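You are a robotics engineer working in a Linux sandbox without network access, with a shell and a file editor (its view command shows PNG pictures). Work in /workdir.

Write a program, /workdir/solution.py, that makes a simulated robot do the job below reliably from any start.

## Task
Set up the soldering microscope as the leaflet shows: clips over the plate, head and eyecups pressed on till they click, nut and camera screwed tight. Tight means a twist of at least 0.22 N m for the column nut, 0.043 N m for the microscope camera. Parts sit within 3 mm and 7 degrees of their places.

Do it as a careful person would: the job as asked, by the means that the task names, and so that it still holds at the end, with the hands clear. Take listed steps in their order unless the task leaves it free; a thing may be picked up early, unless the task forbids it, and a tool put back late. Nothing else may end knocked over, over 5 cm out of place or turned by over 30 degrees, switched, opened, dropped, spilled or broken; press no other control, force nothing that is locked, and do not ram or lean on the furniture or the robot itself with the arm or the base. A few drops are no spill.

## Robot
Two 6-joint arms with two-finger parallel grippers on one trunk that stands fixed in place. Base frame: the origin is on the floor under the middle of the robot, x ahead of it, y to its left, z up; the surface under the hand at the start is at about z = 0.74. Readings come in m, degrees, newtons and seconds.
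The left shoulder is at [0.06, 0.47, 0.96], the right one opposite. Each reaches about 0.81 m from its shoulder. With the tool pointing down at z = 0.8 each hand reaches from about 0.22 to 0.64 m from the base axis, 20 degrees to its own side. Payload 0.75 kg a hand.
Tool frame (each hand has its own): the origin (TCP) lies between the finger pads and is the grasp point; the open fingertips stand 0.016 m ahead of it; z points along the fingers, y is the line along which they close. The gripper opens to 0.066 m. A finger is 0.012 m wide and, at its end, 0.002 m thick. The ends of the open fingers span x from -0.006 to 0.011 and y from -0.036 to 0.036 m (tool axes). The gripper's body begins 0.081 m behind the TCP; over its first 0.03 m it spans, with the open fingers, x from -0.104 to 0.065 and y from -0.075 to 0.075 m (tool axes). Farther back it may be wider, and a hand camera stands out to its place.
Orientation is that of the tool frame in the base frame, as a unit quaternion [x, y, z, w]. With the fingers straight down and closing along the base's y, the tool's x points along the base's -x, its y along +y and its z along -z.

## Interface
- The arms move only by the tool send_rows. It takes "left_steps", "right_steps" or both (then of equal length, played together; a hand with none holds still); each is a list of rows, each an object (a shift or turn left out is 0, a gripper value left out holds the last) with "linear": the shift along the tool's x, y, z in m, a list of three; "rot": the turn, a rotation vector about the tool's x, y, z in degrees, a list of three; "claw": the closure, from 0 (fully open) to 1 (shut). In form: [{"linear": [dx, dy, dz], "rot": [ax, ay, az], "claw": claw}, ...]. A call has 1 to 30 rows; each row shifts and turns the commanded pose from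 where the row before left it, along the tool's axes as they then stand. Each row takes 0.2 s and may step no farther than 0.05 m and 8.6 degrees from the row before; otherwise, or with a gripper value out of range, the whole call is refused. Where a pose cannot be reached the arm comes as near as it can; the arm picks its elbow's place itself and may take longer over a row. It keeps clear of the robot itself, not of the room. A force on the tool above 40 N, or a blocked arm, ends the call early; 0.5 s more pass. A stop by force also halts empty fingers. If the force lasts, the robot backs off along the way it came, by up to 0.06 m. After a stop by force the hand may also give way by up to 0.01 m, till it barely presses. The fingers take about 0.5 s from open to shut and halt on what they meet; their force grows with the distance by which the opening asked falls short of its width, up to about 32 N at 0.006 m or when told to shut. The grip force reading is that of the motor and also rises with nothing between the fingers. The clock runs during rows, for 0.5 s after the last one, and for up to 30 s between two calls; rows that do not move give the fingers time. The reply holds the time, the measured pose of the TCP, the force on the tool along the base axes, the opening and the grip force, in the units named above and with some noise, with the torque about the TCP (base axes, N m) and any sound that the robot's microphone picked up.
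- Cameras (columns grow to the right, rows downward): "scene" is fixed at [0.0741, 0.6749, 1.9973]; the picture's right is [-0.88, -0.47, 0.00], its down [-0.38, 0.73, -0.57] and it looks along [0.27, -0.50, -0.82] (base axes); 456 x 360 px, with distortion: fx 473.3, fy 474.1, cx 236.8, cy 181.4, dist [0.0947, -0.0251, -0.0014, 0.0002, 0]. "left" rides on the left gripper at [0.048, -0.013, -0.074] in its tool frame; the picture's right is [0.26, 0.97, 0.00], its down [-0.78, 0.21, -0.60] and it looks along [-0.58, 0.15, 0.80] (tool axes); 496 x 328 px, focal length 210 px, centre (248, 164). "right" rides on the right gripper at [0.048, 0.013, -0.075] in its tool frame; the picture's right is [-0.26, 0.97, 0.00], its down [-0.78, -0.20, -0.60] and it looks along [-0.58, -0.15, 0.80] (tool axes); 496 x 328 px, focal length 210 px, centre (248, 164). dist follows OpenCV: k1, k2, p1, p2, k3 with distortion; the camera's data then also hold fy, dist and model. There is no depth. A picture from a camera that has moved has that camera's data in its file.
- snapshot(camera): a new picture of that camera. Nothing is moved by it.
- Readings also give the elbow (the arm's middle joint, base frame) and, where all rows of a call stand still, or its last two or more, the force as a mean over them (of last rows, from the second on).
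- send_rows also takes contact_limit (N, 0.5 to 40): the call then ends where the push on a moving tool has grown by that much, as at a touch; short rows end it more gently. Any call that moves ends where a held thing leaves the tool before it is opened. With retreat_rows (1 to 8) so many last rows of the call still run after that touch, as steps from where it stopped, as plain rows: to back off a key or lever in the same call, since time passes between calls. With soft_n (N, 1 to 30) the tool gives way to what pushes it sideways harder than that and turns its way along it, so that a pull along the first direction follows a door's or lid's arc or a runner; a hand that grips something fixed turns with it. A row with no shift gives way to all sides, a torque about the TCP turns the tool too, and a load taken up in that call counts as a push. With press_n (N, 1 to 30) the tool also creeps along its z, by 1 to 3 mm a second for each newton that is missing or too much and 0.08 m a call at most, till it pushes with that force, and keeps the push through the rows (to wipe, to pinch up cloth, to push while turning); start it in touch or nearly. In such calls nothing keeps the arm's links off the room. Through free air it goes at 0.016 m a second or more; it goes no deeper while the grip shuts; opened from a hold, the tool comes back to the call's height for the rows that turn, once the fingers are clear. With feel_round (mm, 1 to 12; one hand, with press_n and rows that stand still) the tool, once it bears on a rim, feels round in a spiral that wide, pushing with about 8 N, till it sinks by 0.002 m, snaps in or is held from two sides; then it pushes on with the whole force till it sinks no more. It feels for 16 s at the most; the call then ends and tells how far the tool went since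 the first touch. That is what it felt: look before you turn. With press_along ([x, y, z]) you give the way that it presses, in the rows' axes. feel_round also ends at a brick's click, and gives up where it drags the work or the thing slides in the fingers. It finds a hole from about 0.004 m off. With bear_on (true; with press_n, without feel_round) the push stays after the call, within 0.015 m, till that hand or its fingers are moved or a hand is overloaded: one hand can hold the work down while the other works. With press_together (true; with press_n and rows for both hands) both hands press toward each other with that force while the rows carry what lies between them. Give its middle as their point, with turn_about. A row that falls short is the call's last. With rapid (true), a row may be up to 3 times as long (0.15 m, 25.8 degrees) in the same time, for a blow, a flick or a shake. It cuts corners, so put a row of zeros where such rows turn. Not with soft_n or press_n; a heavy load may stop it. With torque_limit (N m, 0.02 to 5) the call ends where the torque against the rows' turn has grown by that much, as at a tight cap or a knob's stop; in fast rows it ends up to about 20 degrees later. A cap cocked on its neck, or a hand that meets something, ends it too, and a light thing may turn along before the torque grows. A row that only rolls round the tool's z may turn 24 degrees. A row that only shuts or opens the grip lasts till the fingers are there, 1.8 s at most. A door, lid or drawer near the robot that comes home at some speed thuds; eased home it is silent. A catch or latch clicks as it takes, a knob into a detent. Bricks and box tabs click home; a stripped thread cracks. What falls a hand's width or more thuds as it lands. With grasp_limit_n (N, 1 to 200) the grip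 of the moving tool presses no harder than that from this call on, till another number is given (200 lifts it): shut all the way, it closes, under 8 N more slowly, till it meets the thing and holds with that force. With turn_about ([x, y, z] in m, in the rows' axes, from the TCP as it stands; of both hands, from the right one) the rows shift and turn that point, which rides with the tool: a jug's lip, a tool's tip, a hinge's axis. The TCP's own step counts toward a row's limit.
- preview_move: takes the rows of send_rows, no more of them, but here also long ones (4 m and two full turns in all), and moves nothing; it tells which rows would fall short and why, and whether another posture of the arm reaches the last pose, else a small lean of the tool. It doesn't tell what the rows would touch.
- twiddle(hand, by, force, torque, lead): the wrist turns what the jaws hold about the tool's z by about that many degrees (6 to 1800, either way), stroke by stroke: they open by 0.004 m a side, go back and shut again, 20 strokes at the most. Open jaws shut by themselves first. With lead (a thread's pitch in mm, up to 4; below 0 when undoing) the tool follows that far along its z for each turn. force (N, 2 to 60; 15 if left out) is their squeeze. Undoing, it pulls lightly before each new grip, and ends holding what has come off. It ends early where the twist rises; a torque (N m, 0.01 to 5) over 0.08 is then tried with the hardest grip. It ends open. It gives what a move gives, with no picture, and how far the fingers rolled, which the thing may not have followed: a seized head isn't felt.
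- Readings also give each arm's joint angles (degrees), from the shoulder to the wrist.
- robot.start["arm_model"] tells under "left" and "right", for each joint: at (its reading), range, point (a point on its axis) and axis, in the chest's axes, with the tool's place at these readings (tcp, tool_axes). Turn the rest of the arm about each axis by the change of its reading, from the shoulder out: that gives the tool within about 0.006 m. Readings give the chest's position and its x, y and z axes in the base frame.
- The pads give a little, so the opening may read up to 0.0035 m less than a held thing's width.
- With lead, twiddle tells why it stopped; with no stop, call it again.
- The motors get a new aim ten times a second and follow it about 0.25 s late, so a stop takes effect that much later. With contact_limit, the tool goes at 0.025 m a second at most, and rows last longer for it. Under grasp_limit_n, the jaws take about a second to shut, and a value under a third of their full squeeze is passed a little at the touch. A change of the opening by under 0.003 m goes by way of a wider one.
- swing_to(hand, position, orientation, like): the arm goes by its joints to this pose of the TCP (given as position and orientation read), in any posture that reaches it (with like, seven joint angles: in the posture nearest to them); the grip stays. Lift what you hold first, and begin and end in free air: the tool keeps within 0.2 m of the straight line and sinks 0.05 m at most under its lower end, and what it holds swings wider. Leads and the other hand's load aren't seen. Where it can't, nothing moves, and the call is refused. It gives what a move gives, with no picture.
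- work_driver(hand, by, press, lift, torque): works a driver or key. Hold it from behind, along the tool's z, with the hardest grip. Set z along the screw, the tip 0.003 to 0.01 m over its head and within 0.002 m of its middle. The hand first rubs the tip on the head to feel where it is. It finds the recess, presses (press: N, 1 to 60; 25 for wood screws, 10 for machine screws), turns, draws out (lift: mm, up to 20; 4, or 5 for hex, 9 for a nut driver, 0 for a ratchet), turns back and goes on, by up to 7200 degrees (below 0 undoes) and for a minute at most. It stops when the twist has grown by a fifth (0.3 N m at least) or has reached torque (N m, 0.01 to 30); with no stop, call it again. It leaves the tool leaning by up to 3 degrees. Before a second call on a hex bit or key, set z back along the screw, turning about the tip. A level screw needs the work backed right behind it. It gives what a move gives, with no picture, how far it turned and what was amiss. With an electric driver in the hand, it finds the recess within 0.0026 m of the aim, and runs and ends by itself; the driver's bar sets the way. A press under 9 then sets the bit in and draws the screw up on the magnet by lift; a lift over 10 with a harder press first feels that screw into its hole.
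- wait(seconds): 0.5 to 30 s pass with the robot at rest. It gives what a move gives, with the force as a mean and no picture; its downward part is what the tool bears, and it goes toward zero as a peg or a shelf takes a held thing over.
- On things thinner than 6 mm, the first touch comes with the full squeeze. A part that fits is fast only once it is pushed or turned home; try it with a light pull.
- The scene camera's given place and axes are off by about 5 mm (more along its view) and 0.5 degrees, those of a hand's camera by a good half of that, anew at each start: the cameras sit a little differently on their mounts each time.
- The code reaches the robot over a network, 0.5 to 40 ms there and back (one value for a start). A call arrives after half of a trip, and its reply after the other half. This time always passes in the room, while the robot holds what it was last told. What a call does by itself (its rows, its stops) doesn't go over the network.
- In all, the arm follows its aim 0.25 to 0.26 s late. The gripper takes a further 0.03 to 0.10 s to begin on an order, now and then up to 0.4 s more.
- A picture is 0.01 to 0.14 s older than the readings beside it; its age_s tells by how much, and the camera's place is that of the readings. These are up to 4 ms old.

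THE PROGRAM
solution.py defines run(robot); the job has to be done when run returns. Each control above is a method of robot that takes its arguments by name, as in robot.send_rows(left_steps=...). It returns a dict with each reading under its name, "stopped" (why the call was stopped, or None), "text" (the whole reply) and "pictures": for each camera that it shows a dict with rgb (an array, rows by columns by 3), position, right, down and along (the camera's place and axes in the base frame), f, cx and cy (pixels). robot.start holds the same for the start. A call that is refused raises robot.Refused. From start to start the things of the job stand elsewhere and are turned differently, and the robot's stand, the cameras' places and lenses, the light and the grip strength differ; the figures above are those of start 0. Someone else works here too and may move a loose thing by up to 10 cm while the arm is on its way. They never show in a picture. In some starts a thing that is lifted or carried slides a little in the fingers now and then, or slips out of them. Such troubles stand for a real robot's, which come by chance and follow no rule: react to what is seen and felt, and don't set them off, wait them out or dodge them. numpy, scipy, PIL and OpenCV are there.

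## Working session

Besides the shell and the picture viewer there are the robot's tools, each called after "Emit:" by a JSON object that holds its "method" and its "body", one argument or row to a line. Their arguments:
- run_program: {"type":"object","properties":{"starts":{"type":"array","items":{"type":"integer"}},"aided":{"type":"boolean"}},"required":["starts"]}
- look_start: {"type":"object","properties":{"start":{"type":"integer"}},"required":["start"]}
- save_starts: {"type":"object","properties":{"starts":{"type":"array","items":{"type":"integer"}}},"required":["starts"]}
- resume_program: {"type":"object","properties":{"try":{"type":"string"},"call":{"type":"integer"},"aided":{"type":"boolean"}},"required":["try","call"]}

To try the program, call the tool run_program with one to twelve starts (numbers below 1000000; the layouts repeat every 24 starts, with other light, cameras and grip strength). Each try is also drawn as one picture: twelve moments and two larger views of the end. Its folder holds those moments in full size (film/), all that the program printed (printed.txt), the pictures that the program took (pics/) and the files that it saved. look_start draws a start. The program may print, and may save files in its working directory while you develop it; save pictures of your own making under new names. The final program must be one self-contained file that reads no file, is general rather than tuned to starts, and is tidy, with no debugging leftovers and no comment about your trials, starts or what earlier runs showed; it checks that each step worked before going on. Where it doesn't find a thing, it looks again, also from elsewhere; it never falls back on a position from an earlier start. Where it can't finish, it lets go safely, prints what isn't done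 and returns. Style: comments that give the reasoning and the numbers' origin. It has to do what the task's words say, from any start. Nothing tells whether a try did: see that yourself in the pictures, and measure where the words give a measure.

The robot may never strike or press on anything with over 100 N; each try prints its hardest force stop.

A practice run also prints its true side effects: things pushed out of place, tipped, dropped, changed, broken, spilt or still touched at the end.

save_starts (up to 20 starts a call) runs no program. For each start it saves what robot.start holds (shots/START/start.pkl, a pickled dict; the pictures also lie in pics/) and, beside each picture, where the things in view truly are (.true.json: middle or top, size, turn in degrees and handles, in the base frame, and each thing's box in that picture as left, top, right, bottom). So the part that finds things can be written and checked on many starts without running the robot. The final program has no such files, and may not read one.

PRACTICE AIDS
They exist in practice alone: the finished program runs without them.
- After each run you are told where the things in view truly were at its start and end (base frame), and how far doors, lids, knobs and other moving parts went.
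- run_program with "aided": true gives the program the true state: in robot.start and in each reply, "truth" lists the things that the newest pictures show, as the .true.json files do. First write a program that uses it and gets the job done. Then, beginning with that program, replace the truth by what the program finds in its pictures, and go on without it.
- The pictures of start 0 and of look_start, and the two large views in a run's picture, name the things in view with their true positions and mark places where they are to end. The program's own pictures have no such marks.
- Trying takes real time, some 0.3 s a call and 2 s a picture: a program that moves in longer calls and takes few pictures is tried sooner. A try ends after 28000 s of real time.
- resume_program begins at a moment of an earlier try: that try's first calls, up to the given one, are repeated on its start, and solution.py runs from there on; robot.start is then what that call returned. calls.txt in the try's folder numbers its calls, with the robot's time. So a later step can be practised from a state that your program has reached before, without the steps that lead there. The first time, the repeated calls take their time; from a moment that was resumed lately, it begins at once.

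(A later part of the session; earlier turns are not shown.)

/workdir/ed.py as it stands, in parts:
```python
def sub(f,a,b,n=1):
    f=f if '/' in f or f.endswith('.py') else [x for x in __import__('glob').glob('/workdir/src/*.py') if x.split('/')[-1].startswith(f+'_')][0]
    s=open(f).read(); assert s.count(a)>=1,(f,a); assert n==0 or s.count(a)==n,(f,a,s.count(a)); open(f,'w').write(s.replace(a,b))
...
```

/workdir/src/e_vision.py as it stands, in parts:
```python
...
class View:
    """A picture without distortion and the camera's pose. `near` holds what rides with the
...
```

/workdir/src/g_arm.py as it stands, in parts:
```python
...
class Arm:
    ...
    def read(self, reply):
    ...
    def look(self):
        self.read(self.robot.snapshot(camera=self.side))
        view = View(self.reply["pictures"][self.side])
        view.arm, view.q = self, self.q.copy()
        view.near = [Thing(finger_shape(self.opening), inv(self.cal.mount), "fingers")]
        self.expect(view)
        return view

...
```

```bash
cd /workdir && cat src/h_survey.py src/i_find.py
```

```text
# ---------------------------------------------------------------- a first look round

WORK_X, WORK_Y = (-0.19, 0.38), (-0.59, 0.59)           # the bench within the arms' reach, in the board's axes


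def sweep(view, things, movers, xs, ys, yaws):
    """Slides things that share a pose over the table to where their edges fit a picture best."""
    T = movers[0].T
    for blur in (2.5, 1.2):
        outline = Outline(view, things, movers, spacing=3, most=40)
        tried = grid(xs, ys, yaws)
        places = poses(turns(EZ, tried[:, 2])[:, :3, :3] @ T[:3, :3], T[:3, 3] + tried * [1, 1, 0])
        scores = edge_scores(view, outline, inv(view.T) @ places @ inv(T) @ view.T, blur)
        T = places[scores.argmax()]
        for thing in movers:
            thing.T = T.copy()
        xs, ys, yaws = (np.linspace(-1.5, 1.5, 13) * (line[1] - line[0]) for line in (xs, ys, yaws))
    return scores.max()


def find_board(view, scene):
    """The board with the stand, and the leaflet, in the scene camera's picture."""
    scene.set_board(shift(0.42, 0, TABLE_Z + BOARD_THICKNESS))
    things = [scene.trunk] + scene.fixed
    score = sweep(view, things, scene.marks, np.arange(-.16, .17, .012), np.arange(-.36, .37, .012), np.arange(-30, 31, 2.5))
    scene.set_board(scene.board.T)
    leaflet = Thing(LEAFLET, scene.board.T @ at(180, 300, -8), "leaflet")
    leaflet_score = sweep(view, things + [leaflet], [leaflet], np.arange(-.15, .16, .012), np.arange(-.24, .25, .012),
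                          np.arange(-30, 31, 3))
    scene.leaflet = leaflet if leaflet_score > 0.2 else None
    return score, leaflet_score


def in_sight(arm, q, points):
    """Which points the hand's camera would show in these postures, with their offsets from it."""
    cameras = arm.cal.tool(q) @ arm.cal.mount
    offsets = points - cameras[:, None, :3, 3]
    local = offsets @ cameras[:, :3, :3]
    u, v = (local[..., k] / np.maximum(local[..., 2], 1e-4) for k in (0, 1))
    # The open fingers leave free the picture's top and a strip down its middle.
    free = (v < -0.28) | (np.abs(u) < 0.24)
    return free & (np.abs(u) < 1.1) & (np.abs(v) < 0.72) & (local[..., 2] > 0.04), offsets


def outlooks(arm, centres, distances, rng):
    """Free postures from which the hand's camera looks at these points from various sides."""
    count = len(centres)
    outward = np.degrees(np.arctan2(*(centres - arm.chain.shoulder)[:, 1::-1].T))
    T = (turns(EZ, outward + rng.uniform(-70, 70, count)) @ turns(EY, 180 - rng.uniform(-15, 55, count))
         @ turns(EZ, rng.uniform(-100, 100, count)))
    ray = arm.cal.mount[:3, :3] @ unit([0, -0.45, 1])
    T[:, :3, 3] = centres - np.einsum("nij,nj->ni", T[:, :3, :3], arm.cal.mount[:3, 3] + np.outer(distances, ray))
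    q = arm.angles(T)
    return q[(arm.room(q) > 8) & (np.abs(q[:, 3]) < 80 * DEG) & (np.abs(q[:, 5]) < 130 * DEG)]


def plan_survey(arms, scene, spots, views, count, distances, rng):
    """Postures that, added to some views, see each of the spots from near by and from several sides."""
    def sightings(arm, q):
        seen, offsets = in_sight(arm, q, spots)
        far, ray = np.linalg.norm(offsets, axis=2), unit(offsets)
        return (np.eye(3) - ray[..., None] * ray[..., None, :]) * (seen * (0.3 / np.maximum(far, 0.2)) ** 3)[..., None, None]

    options, gains, balls = [], [], hand_balls(Arm.WIDEST)
    for arm in arms:
        q = outlooks(arm, spots[rng.integers(len(spots), size=2500)], rng.uniform(*distances, 2500), rng)
        # Parts may stand anywhere: the hand stays 25 mm above the tallest.
        q = q[(carry(arm.cal.tool(q), balls[:, :3])[..., 2] - balls[:, 3]).min(1) > TABLE_Z + 0.123][:300]
        q = q[arm.gaps(q, Arm.WIDEST) > 25 * MM]
        gains.append(sightings(arm, q))
        options += [(arm, posture) for posture in q]
    gains, chosen = np.concatenate(gains), []
    known = sum((sightings(view.arm, view.q[None])[0] for view in views), np.tile(0.3 * np.eye(3), (len(spots), 1, 1)))
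    for _ in range(min(count, len(options))):
        best = np.trace(np.linalg.inv(known + gains), axis1=2, axis2=3).sum(1).argmin()
        known, gains[best] = known + gains[best], 0
        chosen.append(options[best])
    return chosen


def in_turn(postures, start):
    """Orders postures so that each is near the one before."""
    left, ordered = list(postures), []
    while left:
        start = left.pop(int(np.argmin([np.abs(q - start).max() for q in left])))
        ordered.append(start)
    return ordered


def orient(view, scene):
    """Fits a hand camera's pose to the board and the stand, and teaches its arm. Returns whether that worked."""
    view.arm.expect(view)
    doubt = 2.5 * np.degrees(np.sqrt(np.diag(np.linalg.inv(view.info))[3:].max()))
    if doubt > 1.5:
        aim_camera(view, scene.things, scene.marks, min(np.ceil(doubt) + 1, 8))
    view.info = np.linalg.inv(np.linalg.inv(view.info) + 25 * UNMODELLED)
    found = fit([view], scene.things, {}, scene.marks, (8, 5, 3, 2) if doubt > 1.5 else (5, 3, 2))
    share, count = np.array(list(found.values())).T
    good = count.sum() > 60 and share @ count > 0.45 * count.sum()
    if good:
        view.arm.cal.learn([view])
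    return good


def tour(scene, planned):
    """Takes a picture from each planned posture."""
    views = []
    for arm in sorted(scene.arms, key=lambda arm: arm.parked):
        for posture in in_turn([q for owner, q in planned if owner is arm], arm.q):
            try:
                scene.use(arm).travel(posture)
            except NoWay:
                continue
            views.append(arm.look())
            orient(views[-1], scene)
    for view in views:
        view.arm.expect(view)
        view.info = None
    return views


def bench_spots(scene):
    spots = apply(scene.board.T, grid(np.arange(*WORK_X, .045)[:-1] + .03, np.arange(*WORK_Y, .045)[:-2] + .05, [0.02]))
    near = np.min([np.linalg.norm(spots - arm.chain.shoulder, axis=1) for arm in scene.arms], 0) < 0.74
    return spots[near & (scene.clearance(spots[:, None] + 0.08 * EZ, 0.04, [scene.stand] + scene.parts) > 0)]


def first_survey(scene, rng):
    """Pictures of the whole bench from the hands' cameras, which are calibrated on the way."""
    planned = []
    for arm in scene.arms:
        # The stand has the most edges, so the first looks go to it, from sides as different as may be.
        q = outlooks(arm, np.tile(apply(scene.stand.T, [-0.03, 0, 0.02]), (600, 1)), rng.uniform(0.27, 0.33, 600), rng)
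        q = q[(arm.gaps(q, Arm.WIDEST) > 29 * MM) & (arm.cal.tool(q)[:, 2, 3] > TABLE_Z + 0.18)]
        planned += [(arm, q[k]) for k in (np.abs(q[:, 5]).argmin(), q[:, 5].argmin(), q[:, 5].argmax())]
    views = tour(scene, planned)
    views += tour(scene, plan_survey(scene.arms, scene, bench_spots(scene), views, 16, (0.24, 0.36), rng))
    for view in views:
        orient(view, scene)
    for view in views:
        view.arm.expect(view)
        view.info = None
    if scene.leaflet is not None:
        fit(views, scene.things, {scene.leaflet: information(scene.leaflet.T, (15, 15, 2), (0.5, 1.5, 3))}, (), (12, 8, 4, 2))
    return views


# ---------------------------------------------------------------- finding the parts

PALETTE = np.array([WHITE, BLACK, RED, YELLOW, GREEN, BLUE, NAVY, STEEL], float)


def tint(rgb):
    """A colour as its hue (three shares of its brightness) and the logarithm of that brightness."""
    lifted = np.asarray(rgb, np.float32)[..., :3] + 14          # keeps the hue of dark pixels calm
    level = lifted.mean(-1, keepdims=True)
    return np.concatenate([lifted / level, np.log(level)], -1)


def likeness(seen, wanted, darker, lighter, hue):
    """0 to 1: whether a tint can be the wanted one, in shade or in full light."""
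    hue = hue + 0.22 * np.linalg.norm(wanted[..., :3] - 1, axis=-1)
    level = seen[..., 3] - wanted[..., 3]
    off = np.maximum(np.maximum(-level - darker, level - lighter), 0) / 0.13
    return np.exp(-0.5 * (((seen[..., :3] - wanted[..., :3]) ** 2).sum(-1) / hue ** 2 + off ** 2))


def palette_table():
    """How well each colour, in steps of 4, matches each of the palette; sides get as little as a fifth of the light."""
    seen = tint(np.indices((64,) * 3).reshape(3, -1).T * 4 + 2)
    dimmest = [0.6, 0.1, 0.25, 0.35, 0.2, 0.35, 0.2, 0.3]
    return np.stack([np.max([likeness(seen, tint(colour * light), 0.15, 0.15, 0.07) for light in np.geomspace(low, 1.25, 6)], 0)
                     for colour, low in zip(PALETTE, dimmest)], -1)


MATCHES = palette_table()


def evidence(view, scene):
    """For each pixel: how much it speaks for (up to 1) or against (to -1) an unknown thing of each
    colour of the palette, and the depth of the known thing behind it (0 where it tells nothing)."""
    width, height = view.size
    uv = grid(np.arange(0, height, 2), np.arange(0, width, 2))[:, ::-1] + 0.5
    placed = view.placed(scene.things)
    depth, colour, which = cast(view, placed, uv)
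    plain = np.isin(which, [k for k, (thing, _) in enumerate(placed) if thing in (scene.table, scene.board, scene.stand)])
    gain = np.median(lookup(view.rgb, uv)[plain] / colour[plain, :3], 0) if plain.sum() > 300 else np.ones(3)
    rgb = np.clip(view.rgb / gain, 0, 255).astype(np.uint8)

    def full(values):
        return cv2.resize(values.astype(np.float32).reshape((height + 1) // 2, (width + 1) // 2, -1), (width, height),
                          interpolation=cv2.INTER_NEAREST)

    seen, expected = tint(rgb), tint(full(colour[:, :3]))
    match = MATCHES[(rgb >> 2) @ np.array([4096, 64, 1])]
    usual = likeness(seen, expected, 0.55, 0.2, 0.045)[..., None]
    votes = match * (1 - usual) - usual * (1 - match)
    # Steel, and white in the shade, are as grey as the board; they show by streaks where the board is smooth.
    level = cv2.cvtColor(rgb, cv2.COLOR_RGB2GRAY)
    streaks = cv2.absdiff(level, cv2.medianBlur(level, 11)) / (level + np.float32(14))
    smooth = usual[..., 0] * np.exp(-0.5 * (cv2.GaussianBlur(streaks, (0, 0), 0.8) / 0.06) ** 2)
    votes[..., -1] = match[..., -1] * (1 - smooth) - smooth
    votes[..., 0] = match[..., 0] * (1 - smooth) - smooth * (1 - 0.6 * match[..., 0])
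    # Along the known things' own edges a pixel's doubt in their places would pass for something new.
    busy = cv2.morphologyEx(expected, cv2.MORPH_GRADIENT, np.ones((5, 5))).max(-1) > 0.1
    return votes, np.where(busy, 0, full(np.where(plain, depth, 0)))


class Volume:
    """For each 4 mm cell over the bench and each colour: whether the pictures agree that it is there."""

    STEP = 4 * MM

    def __init__(self, scene, views):
        self.scene, self.corner = scene, scene.board.T @ shift(WORK_X[0], WORK_Y[0], -6 * MM)
        self.size = (np.array([np.ptp(WORK_X), np.ptp(WORK_Y), 0.1]) / self.STEP).astype(int)
        cells = np.indices(self.size, np.float32).reshape(3, -1) * np.float32(self.STEP)
        votes, weights = np.zeros((cells.shape[1], len(PALETTE)), np.float32), np.zeros(cells.shape[1], np.float32)
        for view in views:
            said, depth = evidence(view, scene)
            M = (inv(view.T) @ self.corner).astype(np.float32)
            x, y, z = M[:3, :3] @ cells + M[:3, 3:]
            scale = np.float32(view.f) / np.maximum(z, 0.02)
            u, v = x * scale + np.float32(view.centre[0] + 0.5), y * scale + np.float32(view.centre[1] + 0.5)
            cell = np.flatnonzero((z > 0.04) & (z < 0.6) & (u >= 0) & (u < view.size[0]) & (v >= 0) & (v < view.size[1]))
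            pixel = v[cell].astype(int) * view.size[0] + u[cell].astype(int)
            open_to = z[cell] < depth.ravel()[pixel]
            cell, pixel = cell[open_to], pixel[open_to]
            weight = np.minimum(0.28 / z[cell], 1.3) ** 2
            votes[cell] += said.reshape(-1, len(PALETTE))[pixel] * weight[:, None]
            weights[cell] += weight
        votes /= weights[:, None] + 0.8
        if scene.leaflet is not None:           # its prop stands behind it
            behind, aside, _ = apply(inv(scene.leaflet.T) @ self.corner, cells.T).T
            votes[(behind > -8 * MM) & (np.abs(aside) < 0.225)] = -0.3
        self.votes = np.ascontiguousarray(votes.T).reshape(-1, *self.size)

    def scores(self, T, points, colours):
        """The mean vote for coloured points at each of many poses."""
        where = carry(inv(self.corner) @ T, points) / self.STEP
        total = sum(map_coordinates(self.votes[k], np.moveaxis(where[:, colours == k], -1, 0), order=1).sum(1)
                    for k in set(colours))
        return total / len(points)

    def clear(self, thing):
        """Takes away the votes that a newly found thing accounts for."""
        middle = apply(inv(self.corner), thing.middle) / self.STEP
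        reach = thing.shape.radius / self.STEP + 2
        cells = grid(*[np.arange(max(0, int(m - reach)), min(n, int(m + reach) + 1)) for m, n in zip(middle, self.size)])
        inside = cells[thing.shape.distance(apply(inv(thing.T) @ self.corner, cells * self.STEP)) < 4 * MM].astype(int)
        self.votes[(slice(None), *inside.T)] = -0.3

    def peaks(self, colours, count):
        """The places where the votes for some colours are thickest, 30 mm apart at least."""
        strength = np.maximum(self.votes[colours].max(0) - 0.1, 0) ** 2
        plan, found = cv2.GaussianBlur(strength.sum(2), (0, 0), 1.5), []
        least = max(0.04 * plan.max(), 0.004)
        while len(found) < count and plan.max() > least:
            i, j = np.unravel_index(plan.argmax(), plan.shape)
            found.append(np.array([i, j, strength[max(i - 2, 0):i + 3, max(j - 2, 0):j + 3].sum((0, 1)).argmax()]))
            cv2.circle(plan, (int(j), int(i)), int(30 * MM / self.STEP), 0, -1)
        return apply(self.corner, np.reshape(found, (-1, 3)) * self.STEP)

    def guesses(self, shape, key, rng):
        """The likeliest distinct poses of a shape, whose colour `key` stands out most, best first."""
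        points, colours = speckles(shape, 160)
        key = (PALETTE == key).all(1).argmax()
        n, seeds = 9000 if np.abs(shape.middle[:2]).max() > MM else 3000, []
        for peak in self.peaks([key], 12):
            # Random poses that put a point of that colour there: upright, lying, upside down or leaning.
            lean = rng.choice([0, 90, 180], n, p=[0.5, 0.4, 0.1]) + rng.normal(size=n) * rng.choice([2, 22], n, p=[0.65, 0.35])
            R = Rotation.from_euler("ZYZ", np.c_[rng.uniform(0, 360, n), lean, rng.uniform(0, 360, n)], degrees=True).as_matrix()
            place = peak + rng.normal(size=(n, 3)) * 3 * MM - np.einsum("nij,nj->ni", R, rng.choice(points[colours == key], n))
            place[:, 2] = self.scene.ground(place + R @ shape.middle) - (R[:, 2] @ points.T).min(1)
            T = poses(R, place)
            seeds += list(T[distinct(T, self.scores(T, points[::3], colours[::3]), shape, 3)])
        if not seeds:
            return []
        T = np.array(seeds)
        best = self.scores(T, points, colours)
        for size in np.geomspace(1, 0.15, 8):
            step = rng.normal(size=(len(T) * 30, 6)) * size * np.repeat([3 * MM, 9 * DEG], 3)
            nudge = poses(Rotation.from_rotvec(step[:, 3:]).as_matrix(), step[:, :3])
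            tried = T.repeat(30, 0) @ pose(None, shape.middle) @ nudge @ pose(None, -shape.middle)
            scores = self.scores(tried, points, colours).reshape(len(T), 30)
            better = scores.max(1) > best
            T[better] = tried[scores.argmax(1) + 30 * np.arange(len(T))][better]
            best = np.maximum(best, scores.max(1))
        return [T[k] for k in distinct(T, best, shape, 10) if best[k] > 0.5 * best.max()]


def speckles(shape, count):
    """Points on a shape with the numbers of their colours in the palette."""
    points, faces = shape.surface(count)
    return points, np.linalg.norm(tint(shape.colours[faces])[:, None] - tint(PALETTE), axis=2).argmin(1)


def distinct(T, scores, shape, count):
    """The best of many poses that differ in place, in their axis or in the lie of what sticks out."""
    tips = carry(T, np.array([[0, 0, 0], [0, 0, 2 * shape.middle[2]], shape.middle * [3, 3, 1]]))
    scores, chosen = scores.copy(), []
    while len(chosen) < count and scores.max() > -np.inf:
        chosen.append(scores.argmax())
        apart = np.linalg.norm(tips - tips[chosen[-1]], axis=2).max(1)
        scores[(apart < 0.5 * shape.radius) & (T[:, :3, 2] @ T[chosen[-1], :3, 2] > 0.7)] = -np.inf
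    return chosen


def best_views(views, thing, count):
    """The views that show a thing largest, clear of the fingers."""
    points, worth = apply(thing.T, thing.shape.surface(12)[0]), []
    for view in views:
        local = apply(inv(view.T), points)
        uv = view.pixels(local)
        free = view.inside(uv) & (local[:, 2] > 0.03)
        if free.any():
            free &= cast(view, [(t, t.T) for t in view.near], uv.clip(0, view.size))[2] < 0
        worth.append(free.mean() / np.linalg.norm(local, axis=1).mean())
    return [views[k] for k in np.argsort(worth)[::-1][:count] if worth[k] > 0.6]


def recognise(part, guesses, volume, views, scene):
    """Puts a part at the best of some guessed poses and their twins, and returns how convincing that is:
    the share of its edges that the pictures show, half its colours' votes, less for not resting on anything."""
    others, points = [t for t in scene.things if t is not part], speckles(part.shape, 700)

    def judged(T):
        part.T = T
        share, count = fit(best_views(views, part, 5), others + [part], {part: information(T, 6, 15)}, (), (6, 3, 2))[part]
        skin = apply(part.T, part.shape.vertices)
        afloat = abs((skin[:, 2] - scene.ground(skin)).min())
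        colour = volume.scores(part.T[None], *points)[0]
        return share * count / (count + 25) + 0.5 * colour - np.clip(20 * afloat - 0.05, 0, 0.15), part.T

    results = [(0.0, part.T)]
    for T in guesses:
        results.append(judged(T))
        if results[-1][0] > 0.9:
            break
    score, T = max(results, key=lambda result: result[0])
    if score > 0.35 and len(part.twins):
        twins = T @ part.twins
        results += [judged(twins[k]) for k in np.argsort(-volume.scores(twins, *points))[:5]]
    score, part.T = max(results, key=lambda result: result[0])
    if part.flip is not None and part.T[2, 2] < 0:
        part.T = part.T @ part.flip
    return score


def identify(wanted, views, scene, rng, bar):
    """Looks for parts in some views; those that convince are put into the scene. Plain colours go first, then
    big parts before small ones, which would fit inside them. Returns the votes that are left over."""
    earlier = [part for part in wanted if part in scene.parts]
    scene.parts = [part for part in scene.parts if part not in wanted]
    volume = Volume(scene, views)
    wanted = sorted(wanted, key=lambda part: (part not in earlier, part.key in (BLACK, STEEL), -part.shape.areas.sum()))
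    for part in wanted + wanted:                # a second turn has fewer rivals
        if part in scene.parts:
            continue
        score = recognise(part, [part.T], volume, views, scene) if part in earlier else 0
        if score < bar:
            score = recognise(part, volume.guesses(part.shape, part.key, rng), volume, views, scene)
        part.score = score
        if score > bar and all(other.shape.distance(apply(inv(other.T), part.middle[None]))[0] > 0 for other in scene.parts):
            scene.parts.append(part)
            volume.clear(part)
    return volume


def find_parts(wanted, views, scene, rng, rounds):
    """Finds parts in the views at hand, then checks them, and seeks the rest, in closer ones."""
    for turn_number in range(rounds):
        volume = identify(wanted, views, scene, rng, max(0.7 - 0.04 * turn_number, 0.55))
        missing = [part for part in wanted if part not in scene.parts]
        if turn_number > 0:
            wanted = missing
        if not wanted or turn_number == rounds - 1:
            break
        spots = [part.middle for part in wanted if part not in missing]
        if missing:
            if len(spots):
                volume = Volume(scene, views)
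            spots += list(volume.peaks(np.arange(len(PALETTE)), 2 + 2 * len(missing)))
        if spots:
            count = int(np.clip(len(spots) * 0.8, 2, 14))
            views = views + tour(scene, plan_survey(scene.arms, scene, np.array(spots), views, count, (0.17, 0.27), rng))
    return not missing
```

```bash
cd /workdir && cat src/c_mesh.py src/d_shapes.py; cat dbg.py x3.py x4.py go.sh res.sh build.sh ed.py
```

```text
# ---------------------------------------------------------------- shapes

# Colours as the hand cameras show a face that looks up, and a fourth number that is 1
# for bare metal and glass, whose brightness depends on what they mirror.
WHITE, GREY, TABLE_BLUE = (212, 209, 200, 0), (150, 148, 142, 0), (91, 115, 134, 0)
BLACK, HOLE, BROWN, FINGER = (52, 52, 52, 0), (75, 73, 70, 0), (70, 52, 36, 0), (30, 30, 30, 0)
RED, YELLOW, GREEN = (190, 42, 34, 0), (220, 170, 40, 0), (52, 118, 68, 0)
BLUE, NAVY = (48, 108, 168, 0), (42, 92, 175, 0)
STEEL, GLASS = (170, 168, 165, 1), (62, 66, 72, 1)


class Solid:
    """A skin over a stack of outlines (rings, points, 3), given in mm. The stack runs outward along
    the underside, up the outside and inward over the top; each ring colours the band after it."""

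    def __init__(self, rings, colours, is_round=False, at=None):
        at = np.eye(4) if at is None else at
        rings = np.asarray(rings, float) * MM
        m, n = rings.shape[:2]
        index = np.arange(m * n).reshape(m, n)
        beside = np.roll(index, -1, 1)
        self.vertices = apply(at, rings.reshape(-1, 3))
        self.quads = np.stack([index[:-1], beside[:-1], beside[1:], index[1:]], -1).reshape(-1, 4)
        self.colours = np.repeat(np.array(colours[:m - 1], float), n, 0)
        face = index[:-1]
        along = np.stack([index[:-1], index[1:], face, np.roll(face, 1, 1)], -1)
        around = np.stack([index[:-1], beside[:-1], face, np.roll(face, 1, 0)], -1)
        closed = np.allclose(rings[0], rings[-1])
        self.edges = np.vstack([along.reshape(-1, 4), around[0 if closed else 1:].reshape(-1, 4)])
        low, high = rings.min((0, 1)), rings.max((0, 1))
        self.hull = (at @ pose(None, (low + high) / 2), (high - low) / 2, is_round)


def lathe(profile, at=None, sides=40):
    """A turned solid from (radius, height, colour) rows."""
    a = np.arange(sides) * 2 * np.pi / sides
    return Solid([np.c_[r * np.cos(a), r * np.sin(a), np.full(sides, z)] for r, z, _ in profile],
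                 [row[-1] for row in profile], True, at)


def prism(profile, at=None):
    """A solid of rectangular section from (half x, half y, corner radius, height, colour) rows."""
    arc = np.linspace(0, 90, 5) if any(row[2] for row in profile) else np.zeros(1)
    a = (np.arange(4)[:, None] * 90 + arc).ravel() * DEG
    sx, sy = np.repeat([1, -1, -1, 1], len(arc)), np.repeat([1, 1, -1, -1], len(arc))
    return Solid([np.c_[sx * (x - c) + c * np.cos(a), sy * (y - c) + c * np.sin(a), np.full(len(a), z)]
                  for x, y, c, z, _ in profile], [row[-1] for row in profile], False, at)


def at(x=0.0, y=0.0, z=0.0):
    """A shift given in mm."""
    return shift(x * MM, y * MM, z * MM)


def block(x, y, low, high, colour, where=None, corner=0.0, bevel=0.0):
    """A box of half sizes x and y, its upper edges bevelled."""
    top = [(x - bevel, y - bevel, max(corner - bevel, 0), high, colour)] if bevel else []
    return prism([(0, 0, 0, low, colour), (x, y, corner, low, colour), (x, y, corner, high - bevel, colour)]
                 + top + [(0, 0, 0, high, colour)], where)


def rod(radius, low, high, colour, where=None, bevel=0.0, sides=40):
    top = [(radius - bevel, high, colour)] if bevel else []
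    return lathe([(0, low, colour), (radius, low, colour), (radius, high - bevel, colour)]
                 + top + [(0, high, colour)], where, sides)


def tube(inner, outer, low, high, colour, where=None, lead=0.0):
    """A round tube, its bore widened at the top by a lead-in."""
    mouth = [(inner + lead, high, colour)] if lead else []
    return lathe([(inner, low, colour), (outer, low, colour), (outer, high, colour)]
                 + mouth + [(inner, high - lead, colour), (inner, low, colour)], where)


def sleeve(inner, outer, high, colour, corner, bevel, lead, where=None):
    """A square tube with rounded outer edges and a lead-in at both ends."""
    rows = [(inner + lead, 0.1, 0), (outer - bevel, corner - bevel, 0), (outer, corner, bevel),
            (outer, corner, high - bevel), (outer - bevel, corner - bevel, high), (inner + lead, 0.1, high),
            (inner, 0.1, high - lead), (inner, 0.1, lead), (inner + lead, 0.1, 0)]
    return prism([(half, half, c, z, colour) for half, c, z in rows], where)


class Shape:
    """Several solids as one mesh, with the edges that a picture can show."""

    def __init__(self, *solids):
        first_vertex = np.cumsum([0] + [len(s.vertices) for s in solids])
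        first_face = np.cumsum([0] + [len(s.quads) for s in solids])
        self.vertices = np.vstack([s.vertices for s in solids])
        self.quads = np.vstack([s.quads + v for s, v in zip(solids, first_vertex)])
        self.colours = np.vstack([s.colours for s in solids])
        self.hulls = [s.hull for s in solids]
        self.owners = np.repeat(np.arange(len(solids)), np.diff(first_face))
        corners = self.vertices[self.quads]
        doubled = np.cross(corners[:, 2] - corners[:, 0], corners[:, 3] - corners[:, 1])
        self.areas = np.linalg.norm(doubled, axis=1) / 2
        self.normals = doubled / (2 * self.areas[:, None] + 1e-20)
        edges = np.vstack([s.edges + [v, v, f, f] for s, v, f in zip(solids, first_vertex, first_face)])
        # Edges are cut into pieces of 8 mm at most, so that those outside a picture drop out.
        cuts = np.ceil(np.linalg.norm(self.vertices[edges[:, 0]] - self.vertices[edges[:, 1]], axis=1) / (8 * MM))
        owner, count = spread(cuts.astype(int))
        self.edges = edges[owner]
        self.spans = np.c_[count, count + 1] / cuts[owner, None]
        a, b = self.edges[:, 2], self.edges[:, 3]
        self.sharp = (((self.normals[a] * self.normals[b]).sum(1) < np.cos(32 * DEG))
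                      | (self.colours[a] != self.colours[b]).any(1))
        self.middle = (self.vertices.min(0) + self.vertices.max(0)) / 2
        self.radius = np.linalg.norm(self.vertices - self.middle, axis=1).max()
        self.half = self.vertices.max(0) - self.middle

    def surface(self, count):
        """About so many points spread evenly over the outer skin, with their faces."""
        rng = np.random.default_rng(0)
        faces = np.searchsorted(np.cumsum(self.areas), (np.arange(3 * count) + 0.5) / (3 * count) * self.areas.sum())
        c, (u, v) = self.vertices[self.quads[faces]], rng.random((2, len(faces), 1))
        points = (c[:, 0] * (1 - u) + c[:, 1] * u) * (1 - v) + (c[:, 3] * (1 - u) + c[:, 2] * u) * v
        buried = self.distances(points + 0.2 * MM * self.normals[faces]) < 0
        buried[self.owners[faces], np.arange(len(faces))] = False
        outer = np.flatnonzero(~buried.any(0))
        chosen = outer[np.linspace(0, len(outer) - 1, count).astype(int)]
        return points[chosen], faces[chosen]

    def distances(self, points):
        """Distance from points (own axes) to the box or cylinder around each solid; below 0 inside."""
        out = []
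        for T, half, is_round in self.hulls:
            p = np.abs((points - T[:3, 3]) @ T[:3, :3])
            d = np.c_[np.hypot(p[:, 0], p[:, 1]) - half[0], p[:, 2] - half[2]] if is_round else p - half
            out.append(np.linalg.norm(np.maximum(d, 0), axis=1) + np.minimum(d.max(1), 0))
        return np.array(out)

    def distance(self, points):
        return self.distances(points).min(0)


def spread(counts):
    """For items that each repeat so many times: the item and the running number of each repeat."""
    owner = np.repeat(np.arange(len(counts)), counts)
    return owner, np.arange(len(owner)) - np.repeat(np.cumsum(counts) - counts, counts)


class Thing:
    """A shape at a pose."""

    def __init__(self, shape, T, name=""):
        self.shape, self.T, self.name = shape, T, name

    @property
    def middle(self):
        return apply(self.T, self.shape.middle)


    def bounds(self):
        half = np.abs(self.T[:3, :3]) @ self.shape.half
        return self.middle - half, self.middle + half


# The kit, in mm, as measured in close pictures. Each part stands as it will when mounted, x away
# from the robot, its origin on its axis at its lowest point; the stand and the board share theirs.
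TABLE = Shape(block(400, 600, -40, -8, TABLE_BLUE, at(205)))
BOARD = Shape(prism([(0, 0, 0, -8, BROWN), (145, 380, 0, -8, BROWN), (145, 380, 0, 0, GREY), (0, 0, 0, 0, GREY)]))
HOLDERS = Shape(*[tube(12, 15.5, 0, 11.2, BLACK, at(-105, y)) for y in (-150, -215, -280)],
                tube(18.1, 21.4, 0, 13.2, BLACK, at(90, -160)),
                *[tube(2.8, 6.4, 0, 11.5, BLACK, at(-70, y)) for y in (255, 305)])
STAND = Shape(block(110, 80, 0, 12.7, WHITE, corner=12, bevel=2), block(104.1, 74.1, 10, 19.8, WHITE),
              tube(30.4, 34, 18, 22.2, BLACK, at(-40)),
              *[rod(2.7, 18, 19.85, HOLE, at(-15, y), sides=16) for y in (50, -50)],
              block(20.8, 20.8, 18, 33.3, WHITE, at(65), corner=3, bevel=0.8),
              block(10.9, 10.9, 30, 170, STEEL, at(65), corner=1, bevel=1.5),
              rod(3.8, 165, 184.5, STEEL, at(65), sides=20))
LEAFLET = Shape(block(1, 210, 0, 297, WHITE, turn(EY, 30)))
PLATE = Shape(lathe([(0, 0, BLUE), (28.8, 0, BLUE), (30, 1.2, BLUE), (30, 9.4, BLUE), (29.4, 10, BLUE), (0, 10, BLUE)]))
CLIP = Shape(lathe([(0, 0, STEEL), (1.5, 0, STEEL), (2.4, 1.2, STEEL), (2.4, 22, STEEL), (0, 22, STEEL)], sides=20),
             rod(6.5, 18.8, 32, STEEL, bevel=1, sides=24), block(21, 3.4, 19.4, 20.2, STEEL, at(21)))
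SPACER = Shape(sleeve(11.5, 17, 75, BLACK, 3, 0.5, 1.5))
ARM = Shape(sleeve(11.3, 22.3, 50, WHITE, 3, 0.8, 1.2), block(17.1, 18.9, 0, 43.3, WHITE, at(-38.3), 3, 1.5),
            *[rod(16.4, 19.4, 34.7, BLACK, at(-38, 0, 23.7) @ turn(EX, a), bevel=1) for a in (90, -90)],
            block(12, 16, 0, 13.35, WHITE, at(-66)), tube(24.2, 33.1, 0, 13.4, WHITE, at(-105), 1.5),
            *[block(4.2, 2.5, 10, 29.3, WHITE, at(-67.6, y)) for y in (7.3, -7.3)])
COLLAR = Shape(sleeve(11.6, 17.1, 12.2, RED, 3.6, 0.8, 1.5))
NUT = Shape(tube(4.2, 18.7, 0, 16.7, BLACK))
LIGHT = Shape(tube(17.9, 23.6, 0, 20, BLACK), tube(17.9, 29.4, 20, 28.8, YELLOW, lead=1.5))
ZOOM = Shape(rod(17, 0, 35, BLACK), rod(28.2, 34.2, 80.4, WHITE, bevel=1), rod(28.5, 51.6, 69.6, BLACK),
             lathe([(0, 78, STEEL), (17.4, 78, STEEL), (17.4, 88.6, STEEL), (16.4, 89.6, STEEL), (12.9, 89.6, GLASS),
                    (0, 89.6, GLASS)]),
             block(8, 3.7, 34.5, 43.2, BLACK, at(32.6)))
EYE_TUBES = [at(-31.8, y, 65.1) @ turn(EY, -30) for y in (31, -31)]          # their mouths
HEAD = Shape(tube(17.8, 26.6, 0, 12, BLACK), block(25.9, 47, 11, 36.4, WHITE, corner=8.3, bevel=1.5),
             tube(12, 14.8, 33, 58.4, STEEL, at(11), 1.4),
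             *[solid for T in EYE_TUBES
               for solid in (tube(12, 14.8, -20.8, 0, BLACK, T, 1.2), rod(14.8, -42, -20.8, WHITE, T))])
SHANK = lathe([(0, 0, STEEL), (10.6, 0, STEEL), (11.6, 1, STEEL), (11.6, 22, STEEL), (0, 22, STEEL)])
EYEPIECE = Shape(SHANK, rod(14.9, 21, 42.9, BLACK, bevel=0.7), rod(12.2, 40, 50, BLACK, bevel=1))
CUP = Shape(lathe([(12.6, 0, GREEN), (15.8, 0, GREEN), (17.8, 15, GREEN), (14.1, 15.7, GREEN), (12.6, 15.7, GREEN),
                   (12.6, 0, GREEN)]))
ADAPTER = Shape(SHANK, rod(14.9, 21, 50.4, NAVY, bevel=0.7),
                lathe([(0, 48, STEEL), (12.1, 48, STEEL), (12.1, 55.6, STEEL), (11.4, 56.3, STEEL), (7.9, 56.3, GLASS),
                       (0, 56.3, GLASS)]))
CAMERA = Shape(tube(12.7, 15.9, 0, 9.7, STEEL), block(19.6, 19.6, 8.8, 41.8, RED, corner=2.9, bevel=0.8))

# The robot's own cross beam with the arms' feet and the camera's mast, in the chest's axes.
TRUNK = Shape(block(120, 610, -190, -125, BLACK, at(50)), rod(30, -125, 1000, BLACK, at(-30), sides=8),
              *[rod(75, -125, 40, BLACK, at(60, y), sides=8) for y in (470, -470)])

# A finger's sections in tool axes, mm: z, least and greatest x, inner and outer y beyond half the opening.
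FINGER_SECTIONS = np.array([(-76, -24, 24, 6, 27), (-50, -25, 31, 5.5, 27), (-36, -19.5, 21, 4.6, 23),
                            (16.2, -1.6, 8.5, 0, 1.6)])


def finger_corners(sections, opening, grown=0.0):
    """Both fingers' corners in mm: (finger, section, corner, 3)."""
    z, x0, x1, y0, y1 = (sections + np.array([0, -1, 1, -1, 1]) * grown).T
    one = np.stack([np.c_[x, y + opening / MM / 2, z] for x, y in ((x1, y1), (x0, y1), (x0, y0), (x1, y0))], 1)
    return np.array([one, one[:, ::-1] * [1, -1, 1]])


def finger_shape(opening):
    """What the fingers hide from the hand's camera, with a small allowance."""
    solids = []
    for rings in finger_corners(FINGER_SECTIONS, opening, 0.7):
        caps = rings[[0, -1]].mean(1, keepdims=True).repeat(4, 1) + [0, 0, 0.7]
        solids.append(Solid(np.concatenate([caps[:1], rings, caps[1:]]), [FINGER] * (len(rings) + 1)))
    return Shape(*solids)


@functools.lru_cache(maxsize=200)
def hand_balls(opening):
    """The gripper as balls (x, y, z, radius) in tool axes, in m."""
    heights = [16.2, 13, 9, 4, -2, -9, -17, -26, -36, -44, -52, -64]
    sections = np.array([[np.interp(z, FINGER_SECTIONS[:, 0], column) for column in FINGER_SECTIONS.T] for z in heights])
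    corners = finger_corners(sections, opening)
    fingers = np.concatenate([corners, (corners[:, :, [0, 2]] + corners[:, :, [1, 3]]) / 2], 2).reshape(-1, 3)
    bracket = apply(turn(EY, 25), grid((-14, 0, 14), (-17, 0, 17), (-6, 6))) + [-89, 0, -111]
    groups = [(fingers, 0), (grid((-17, 0, 17), np.linspace(-66, 66, 9), [-86]), 12),
              (grid([55], (-13, 13), [-80]), 13), (bracket, 10), (grid((-55, -35), [0], [-115]), 20),
              (grid([-8], [0], (-125, -150, -175, -200)), 34)]
    return np.vstack([np.c_[points, np.full(len(points), radius)] for points, radius in groups]) * MM

# ================= practice harness =================
import pickle,sys,os,traceback
np.set_printoptions(precision=1,suppress=True,linewidth=200)
class Tap:
    def __init__(s,robot,n=0): s.r=robot; s.n=n; s.start=robot.start; s.Refused=robot.Refused; s.truth={}
    def __getattr__(s,k):
        f=getattr(s.r,k)
        def g(**a):
            s.n+=1; o=f(**a); s.last=o
            if o.get('truth'): s.truth=o['truth']
            extra={k:v for k,v in o.items() if not k.startswith(('left_','right_','chest')) and k not in('t','text','pictures','truth','stopped','taken') and 'allow' not in k}
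            if extra or o.get('stopped'): log('REPLY',k,o.get('stopped'),extra)
            return o
        return g
DBG=dict(t0=time.time(),ims=[],log=None)
def log(*a):
    r=DBG['robot']; print(f'[{r.n}]',*a,file=DBG['log'],flush=True)
def say(*a):
    log(*a); print(f"[{DBG['robot'].n}]",*a)
def state(job):
    sc=job.scene; K=job.kit
    return dict(n=job.robot.n,start=DBG['start'],board=sc.board.T,leaflet=None if sc.leaflet is None else sc.leaflet.T,
      parts=[dict(T=p.T,mounted=p.mounted,settled=p.settled,inscene=p in sc.parts) for p in K],
      arms=[dict(values=a.cal.values,spread=a.cal.spread,samples=[(v.q,v.T,v.covariance) for v in a.cal.samples],slack=(a.slack.state,a.slack.spread),command=a.command,anchored=a.anchored,
        held=None if a.held is None else K.index(a.held),hold=a.hold,pinch=a.pinch,local=a.local) for a in sc.arms])
def checkpoint(job,name):
    pickle.dump(state(job),open(f'ck_{job.robot.n}.pkl','wb')); log('CHECKPOINT',name,f"real {time.time()-DBG['t0']:.0f}s")
def restore(robot,S):
    now=robot.start; robot.start=S['start']; job=Job(robot); sc=job.scene; sc.set_board(S['board']); sc.leaflet=None if S['leaflet'] is None else Thing(LEAFLET,S['leaflet'],'leaflet')
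    for p,e in zip(job.kit,S['parts']):
        p.T,p.mounted,p.settled=e['T'],e['mounted'],e['settled']
        if e['inscene']: sc.parts.append(p)
    class V: pass
    for a,e in zip(sc.arms,S['arms']):
        a.cal.set(e['values']); a.cal.spread=e['spread']
        for q,T,c in e['samples']: v=V(); v.q,v.T,v.covariance=q,T,c; a.cal.samples.append(v)
        a.slack.state,a.slack.spread=e['slack']; a.command,a.anchored,a.hold,a.pinch,a.local=[e[k] for k in('command','anchored','hold','pinch','local')]
        a.held=None if e['held'] is None else job.kit[e['held']]
        if now is not None: a.read(now)
    return job
def start_no(): return int(os.path.basename(os.getcwd()).split('start')[1].split('_')[0])
def vs_truth(p):
    job=DBG['job']; T=[x for x in (job.robot.truth or []) if x['name']==p.name]
    if not T: return ''
    c=apply(inv(job.scene.board.T),p.middle)+stand_of(start_no())+[0,.001,0]; e=min(T,key=lambda x:np.linalg.norm(x['centre']-c))
    return f"truth-me {(e['centre']-c)/MM} tilt {e['tilt']}/{angle_between(p.T[:3,2],EZ):.0f}"
def flush_images():
    if DBG['ims']: cv2.imwrite(f"im_{DBG['robot'].n}.jpg",cv2.resize(tile(DBG['ims'],3),None,fx=.7,fy=.7,interpolation=cv2.INTER_AREA)); DBG['ims']=[]
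_observe=observe
def observe(arm,loose,earlier=(),slid=1.0,reaches=(5,3,2)):
    b={t:t.T.copy() for t in loose}; h=None if arm.held is None else arm.hold.copy()
    v,f=_observe(arm,loose,earlier,slid,reaches); q=arm.cal.tool(arm.q)
    s=f'look local {mmdeg(difference(arm.local@q,q))}'
    for t in loose: s+=f' | {t.name} {f[t][0]:.2f}/{f[t][1]} d{mmdeg(difference(t.T,b[t]))} {vs_truth(t)}'
    if h is not None: P=pose(None,arm.pinch); s+=f' | held {f[arm.held][0]:.2f}/{f[arm.held][1]} d{mmdeg(difference(arm.hold@P,h@P))} {vs_truth(arm.held)}'
    log(s); sc=arm.scene; K=DBG['job'].kit
    pickle.dump(dict(n=DBG['robot'].n,rgb=v.rgb,f=v.f,centre=v.centre,T=v.T,info=v.info,prior=v.prior,mount=arm.cal.mount,opening=arm.opening,board=sc.board.T,parts=[(p.T,p in sc.parts,p.mounted) for p in K],
        held=None if arm.held is None else K.index(arm.held),hold=arm.hold,loose=[K.index(t) for t in loose if t in K],truth=DBG['robot'].truth),open('obs.pkl','ab'))
    im=draw(v,[t for t in sc.things if t is not arm.held],list(loose)+v.near[1:]+sc.marks,2)[:520,130:860].copy(); cv2.putText(im,str(DBG['robot'].n),(5,25),0,.8,(0,255,255),2); DBG['ims'].append(im)
    if len(DBG['ims'])>=9: flush_images()
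    return v,f
_line=Arm.line
def line(self,T,step=15*MM,free=True):
    a=self.tool(); _line(self,T,step,free); log(f'  line {np.linalg.norm(T[:3,3]-a[:3,3])/MM:.0f} miss',mmdeg(difference(self.tool(),T)),'F',np.array(self.reply[self.side+'_wrist_force']))
Arm.line=line
_grip=Arm.grip
def grip(self,opening,**k):
    a=self.tool(); _grip(self,opening,**k); log(f'  grip {opening/MM:.1f} -> {self.opening/MM:.1f}',self.reply[self.side+'_finger_force'],mmdeg(difference(self.tool(),a)))
Arm.grip=grip
_next=next_move
def next_move(scene,part,rng,shunned):
    t=time.time(); m=_next(scene,part,rng,shunned); say('PLAN',part.name,m.arm.side,f'cost {m.cost:.1f} lean {m.grasp.lean} final {m.final} {time.time()-t:.0f}s'); return m
def begin(robot,resume=None):
    DBG['log']=open('log.txt','w'); S=None if resume is None else pickle.load(open(resume,'rb'))
    DBG['robot']=r=Tap(robot,S['n'] if S else 0); DBG['start']=S['start'] if S else robot.start
    DBG['job']=job=restore(r,S) if S else Job(r); return job
def report(job):
    for p in job.kit:
        if p.mounted: say('  ',p.name,'off seat',mmdeg(difference(p.T,p.seat))[:3],f'tilt {angle_between(p.T[:3,2],p.seat[:3,2]):.1f}')
def run(robot):
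    job=begin(robot,RESUME)
    try:
        if not RESUME:
            job.survey(); say('survey',[round(getattr(p,'score',0),2) for p in job.kit],len(job.scene.parts)); checkpoint(job,'survey')
        for k in STEPS:
            p=job.kit[k]; job.mount(p); flush_images(); checkpoint(job,p.name)
    except Exception: say(traceback.format_exc()[-900:])
    flush_images(); report(job)
def run(robot):
    job=begin(robot,RESUME); sc=job.scene; p=job.kit[6]; arm=sc.arms[0]
    try:
        st=Stroke(sc,p); say(st.arm.side,st.grasp.lean,st.first,st.last); arm=sc.use(st.arm)
        F=st.frame.copy(); F[:2,3]=p.seat[:2,3]; G=st.grasp.T
        def tool(a): return F@turn(EZ,a)@G
        def tau(): return np.array(arm.reply[arm.side+'_moment'])@arm.tool()[:3,2]
        def hh(): return ((arm.tool()@inv(G))[2,3]-p.seat[2,3])/MM
        F[2,3]=p.seat[2,3]+MM
        for k in range(6):
            ha=hh(); arm.grip(0,newtons=10); h0=hh(); out=[]
            pass
            A=np.linspace(st.first,st.last,5)
            for a,b in zip(A,A[1:]):
                F[2,3]=max(F[2,3]-1.25*MM*(a-b)/360,p.seat[2,3])
                path=arm.angles(np.array([tool(x) for x in np.linspace(a,b,int((a-b)/8)+2)[1:]]))
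                arm.play(path,free=False); out.append(f'{hh():.1f}/{tau():.2f}/{arm.opening/MM:.1f}')
            tq=tau()
            arm.grip(p.width+12*MM); v,f=observe(arm,{}); T=[x for x in job.robot.truth if 'nut' in x['name']]
            say(k,f'aim {(F[2,3]-p.seat[2,3])/MM:.1f} {ha:.1f} h0 {h0:.1f}',*out,T and (T[0]['centre'],T[0]['yaw']))
            path=arm.angles(np.array([tool(x) for x in np.linspace(st.last,st.first,int((st.first-st.last)/8)+2)[1:]])); arm.play(path)
            checkpoint(job,'stroke')
    except Exception: say(traceback.format_exc()[-300:])
    flush_images()
#!/bin/bash
# go.sh driver.py 'RESUME expr' 'STEPS expr'
./build.sh dbg_common.py dbg.py $1 && printf "\nRESUME=$2\nSTEPS=$3\n" >> solution.py
#!/bin/bash
# res.sh driver try call steps
./go.sh $1 "'/workdir/runs/$2/ck_$3.pkl'" "$4"
#!/bin/bash
# build.sh [extra files]: solution = src + extras
cat src/*.py > solution.py
for f in "$@"; do echo >> solution.py; cat $f >> solution.py; done
python -m py_compile solution.py && wc -l solution.py
def sub(f,a,b,n=1):
    f=f if '/' in f or f.endswith('.py') else [x for x in __import__('glob').glob('/workdir/src/*.py') if x.split('/')[-1].startswith(f+'_')][0]
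    s=open(f).read(); assert s.count(a)>=1,(f,a); assert n==0 or s.count(a)==n,(f,a,s.count(a)); open(f,'w').write(s.replace(a,b))
def cut(f,a,b,new=''):
    f=f if '/' in f or f.endswith('.py') else [x for x in __import__('glob').glob('/workdir/src/*.py') if x.split('/')[-1].startswith(f+'_')][0]
    s=open(f).read(); i=s.index(a); j=s.index(b,i+1) if b else len(s); open(f,'w').write(s[:i]+new+s[j:])
```

```bash
cd /workdir && python - <<'E'
from ed import *
sub('g','''        self.read(self.robot.snapshot(camera=self.side))
        view = View(self.reply["pictures"][self.side])
''','''        view = View(self.robot.snapshot(camera=self.side)["pictures"][self.side])
''')
E
./res.sh x4.py 020_start21 366 '[]'; cat dbg_common.py; cat crop.py; cat lib.py
```

```text
2100 solution.py
def draw(v,things,wanted,s=2):
    im=cv2.resize((255*(v.rgb[...,::-1]/255.)**.75).astype('u1'),None,fx=s,fy=s,interpolation=cv2.INTER_CUBIC)
    o=Outline(v,things,list(wanted),spacing=2); off,cr=o.search(v,2); ok=((cr>.2)&(np.abs(off)<.9)).any(1)
    for p,su,k in zip(o.uv,o.sure,ok): cv2.circle(im,tuple(((p+.5)*s*16-8).astype(int)),14,((0,255,0) if su else (255,255,0)) if k else ((0,0,255) if su else (255,0,255)),-1,cv2.LINE_AA,4)
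    return im
def tile(P,n):
    h=max(p.shape[0] for p in P); w=max(p.shape[1] for p in P)
    P=[np.pad(p,((0,h-p.shape[0]),(0,w-p.shape[1]),(0,0))) for p in P]
    P=P+[P[0]*0+255]*(-len(P)%n); return np.vstack([np.hstack(P[i:i+n]) for i in range(0,len(P),n)])
def mmdeg(d): return np.r_[d[:3]/MM,d[3:]/DEG]
STANDS={0:(.442,-.099),1:(.342,.05),22:(.342,.05),7:(.442,.05),11:(.442,.05),8:(.342,.15),13:(.342,.15),9:(.392,.05),18:(.392,.05),10:(.392,-.2),16:(.392,-.2),20:(.392,-.2),15:(.392,.1),23:(.392,.1),19:(.392,-.1)}
def stand_of(s): return np.r_[STANDS.get(s%24,(.392,0)),.748]
class Fake:
    def __init__(s,n): s.start=pickle.load(open(f'/workdir/shots/{n}/start.pkl','rb'))
import sys,cv2,numpy as np
run=sys.argv[1]; ims=[]
import glob
x,y,w,s=map(int,sys.argv[2].split(','))
for n in sys.argv[3:]:
    im=cv2.imread(glob.glob(f'runs/{run}/pics/{int(n):03d}_*.png')[0])[max(y-w//2,0):y+w//2,x-w//2:x+w//2]
    ims.append(cv2.resize((255*(im/255.)**.55).astype('u1'),None,fx=s,fy=s,interpolation=cv2.INTER_CUBIC))
cv2.imwrite('v/a.png',np.hstack(ims))
import glob,pickle,sys,json,os
for f in sorted(glob.glob('/workdir/src/*.py')): exec(compile(open(f).read(),f,'exec'))
np.set_printoptions(precision=2,suppress=True,linewidth=200)
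exec(open('/workdir/dbg_common.py').read())
```

Emit:
{"method": "resume_program", "body": {
  "try": "020_start21",
  "call": 366,
  "aided": true
}}

```text
start 21: the program ran to its end; ended at 739 s after 48 calls; force stops 0; side effects: none; picture: runs/022_start21/film.png
truly, at the start (base frame, m): stage plate middle [0.271, 0.173, 0.753], turned -123.0 degrees; stage clip middle [0.38, 0.428, 0.745], turned 129.0 degrees; stage clip middle [0.341, 0.346, 0.753], turned -174.0 degrees; long spacer middle [0.441, 0.306, 0.785], turned 88.0 degrees; focus arm middle [0.444, 0.236, 0.773], turned -90.0 degrees; red collar middle [0.362, 0.12, 0.754], turned 84.0 degrees; ring light middle [0.501, 0.404, 0.759], turned 5.0 degrees; zoom body middle [0.579, -0.038, 0.785], turned 63.0 degrees; eyepiece middle [0.394, -0.205, 0.773], turned 71.0 degrees; eyepiece middle [0.317, -0.453, 0.765], turned -30.0 degrees; camera adapter middle [0.312, -0.267, 0.776], turned -132.0 degrees; column nut middle [0.492, 0.336, 0.756], turned -90.0 degrees; microscope head middle [0.394, -0.4, 0.781], turned 94.0 degrees; eyecup middle [0.589, 0.046, 0.748], turned -127.0 degrees; eyecup middle [0.497, -0.384, 0.754], turned -78.0 degrees; microscope camera middle [0.607, -0.118, 0.761], turned -96.0 degrees
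truly, at the end (base frame, m): stage plate middle [0.352, 0.002, 0.773], turned -148.0 degrees; stage clip middle [0.38, 0.428, 0.745], turned 129.0 degrees; stage clip middle [0.37, 0.035, 0.776], turned -25.0 degrees; long spacer middle [0.458, 0.002, 0.819], turned 90.0 degrees; focus arm middle [0.4, 0.002, 0.882], turned -90.0 degrees; red collar middle [0.458, 0.002, 0.913], turned 89.0 degrees; ring light middle [0.501, 0.405, 0.758], turned 5.0 degrees; zoom body middle [0.579, -0.038, 0.785], turned 63.0 degrees; eyepiece middle [0.317, -0.453, 0.765], turned -30.0 degrees; camera adapter middle [0.312, -0.267, 0.776], turned -132.0 degrees; column nut middle [0.458, 0.002, 0.927], turned 1.0 degrees; microscope head middle [0.394, -0.401, 0.781], turned 94.0 degrees; eyecup middle [0.589, 0.046, 0.748], turned -127.0 degrees; eyecup middle [0.497, -0.384, 0.754], turned -78.0 degrees; microscope camera middle [0.607, -0.118, 0.761], turned -96.0 degrees; microscope stand middle [0.393, 0.002, 0.84], turned -90.0 degrees
[366] left 30 295 175
[373] 0 aim 0.6 1.1 h0 2.8 2.7/0.04/34.8 2.5/0.09/34.8 2.2/0.07/34.8 2.4/-0.01/34.8 ([0.458, 0.002, 0.928], -177.0)
[381] 1 aim 0.2 2.0 h0 5.5 5.1/0.01/36.4 4.5/0.04/36.2 4.3/0.02/36.2 4.2/-0.09/35.9 ([0.458, 0.002, 0.927], 56.0)
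[389] 2 aim 0.0 1.7 h0 3.6 3.4/-0.01/37.6 3.0/-0.03/34.7 2.9/-0.17/37.1 2.2/-0.09/34.8 ([0.458, 0.002, 0.927], 4.0)
[397] 3 aim 0.0 0.7 h0 0.7 0.9/-0.00/34.7 1.5/-0.03/37.4 1.7/-0.25/36.4 1.7/-0.01/34.8 ([0.458, 0.002, 0.927], 3.0)
[405] 4 aim 0.0 1.8 h0 -0.1 0.3/-0.04/34.7 0.5/-0.12/37.7 0.7/-0.11/36.7 0.7/-0.09/34.9 ([0.458, 0.002, 0.927], 1.0)
[413] 5 aim 0.0 1.6 h0 3.1 2.7/0.01/35.3 2.3/-0.02/37.3 2.3/-0.19/36.5 2.2/-0.05/34.9 ([0.458, 0.002, 0.927], 1.0)
```

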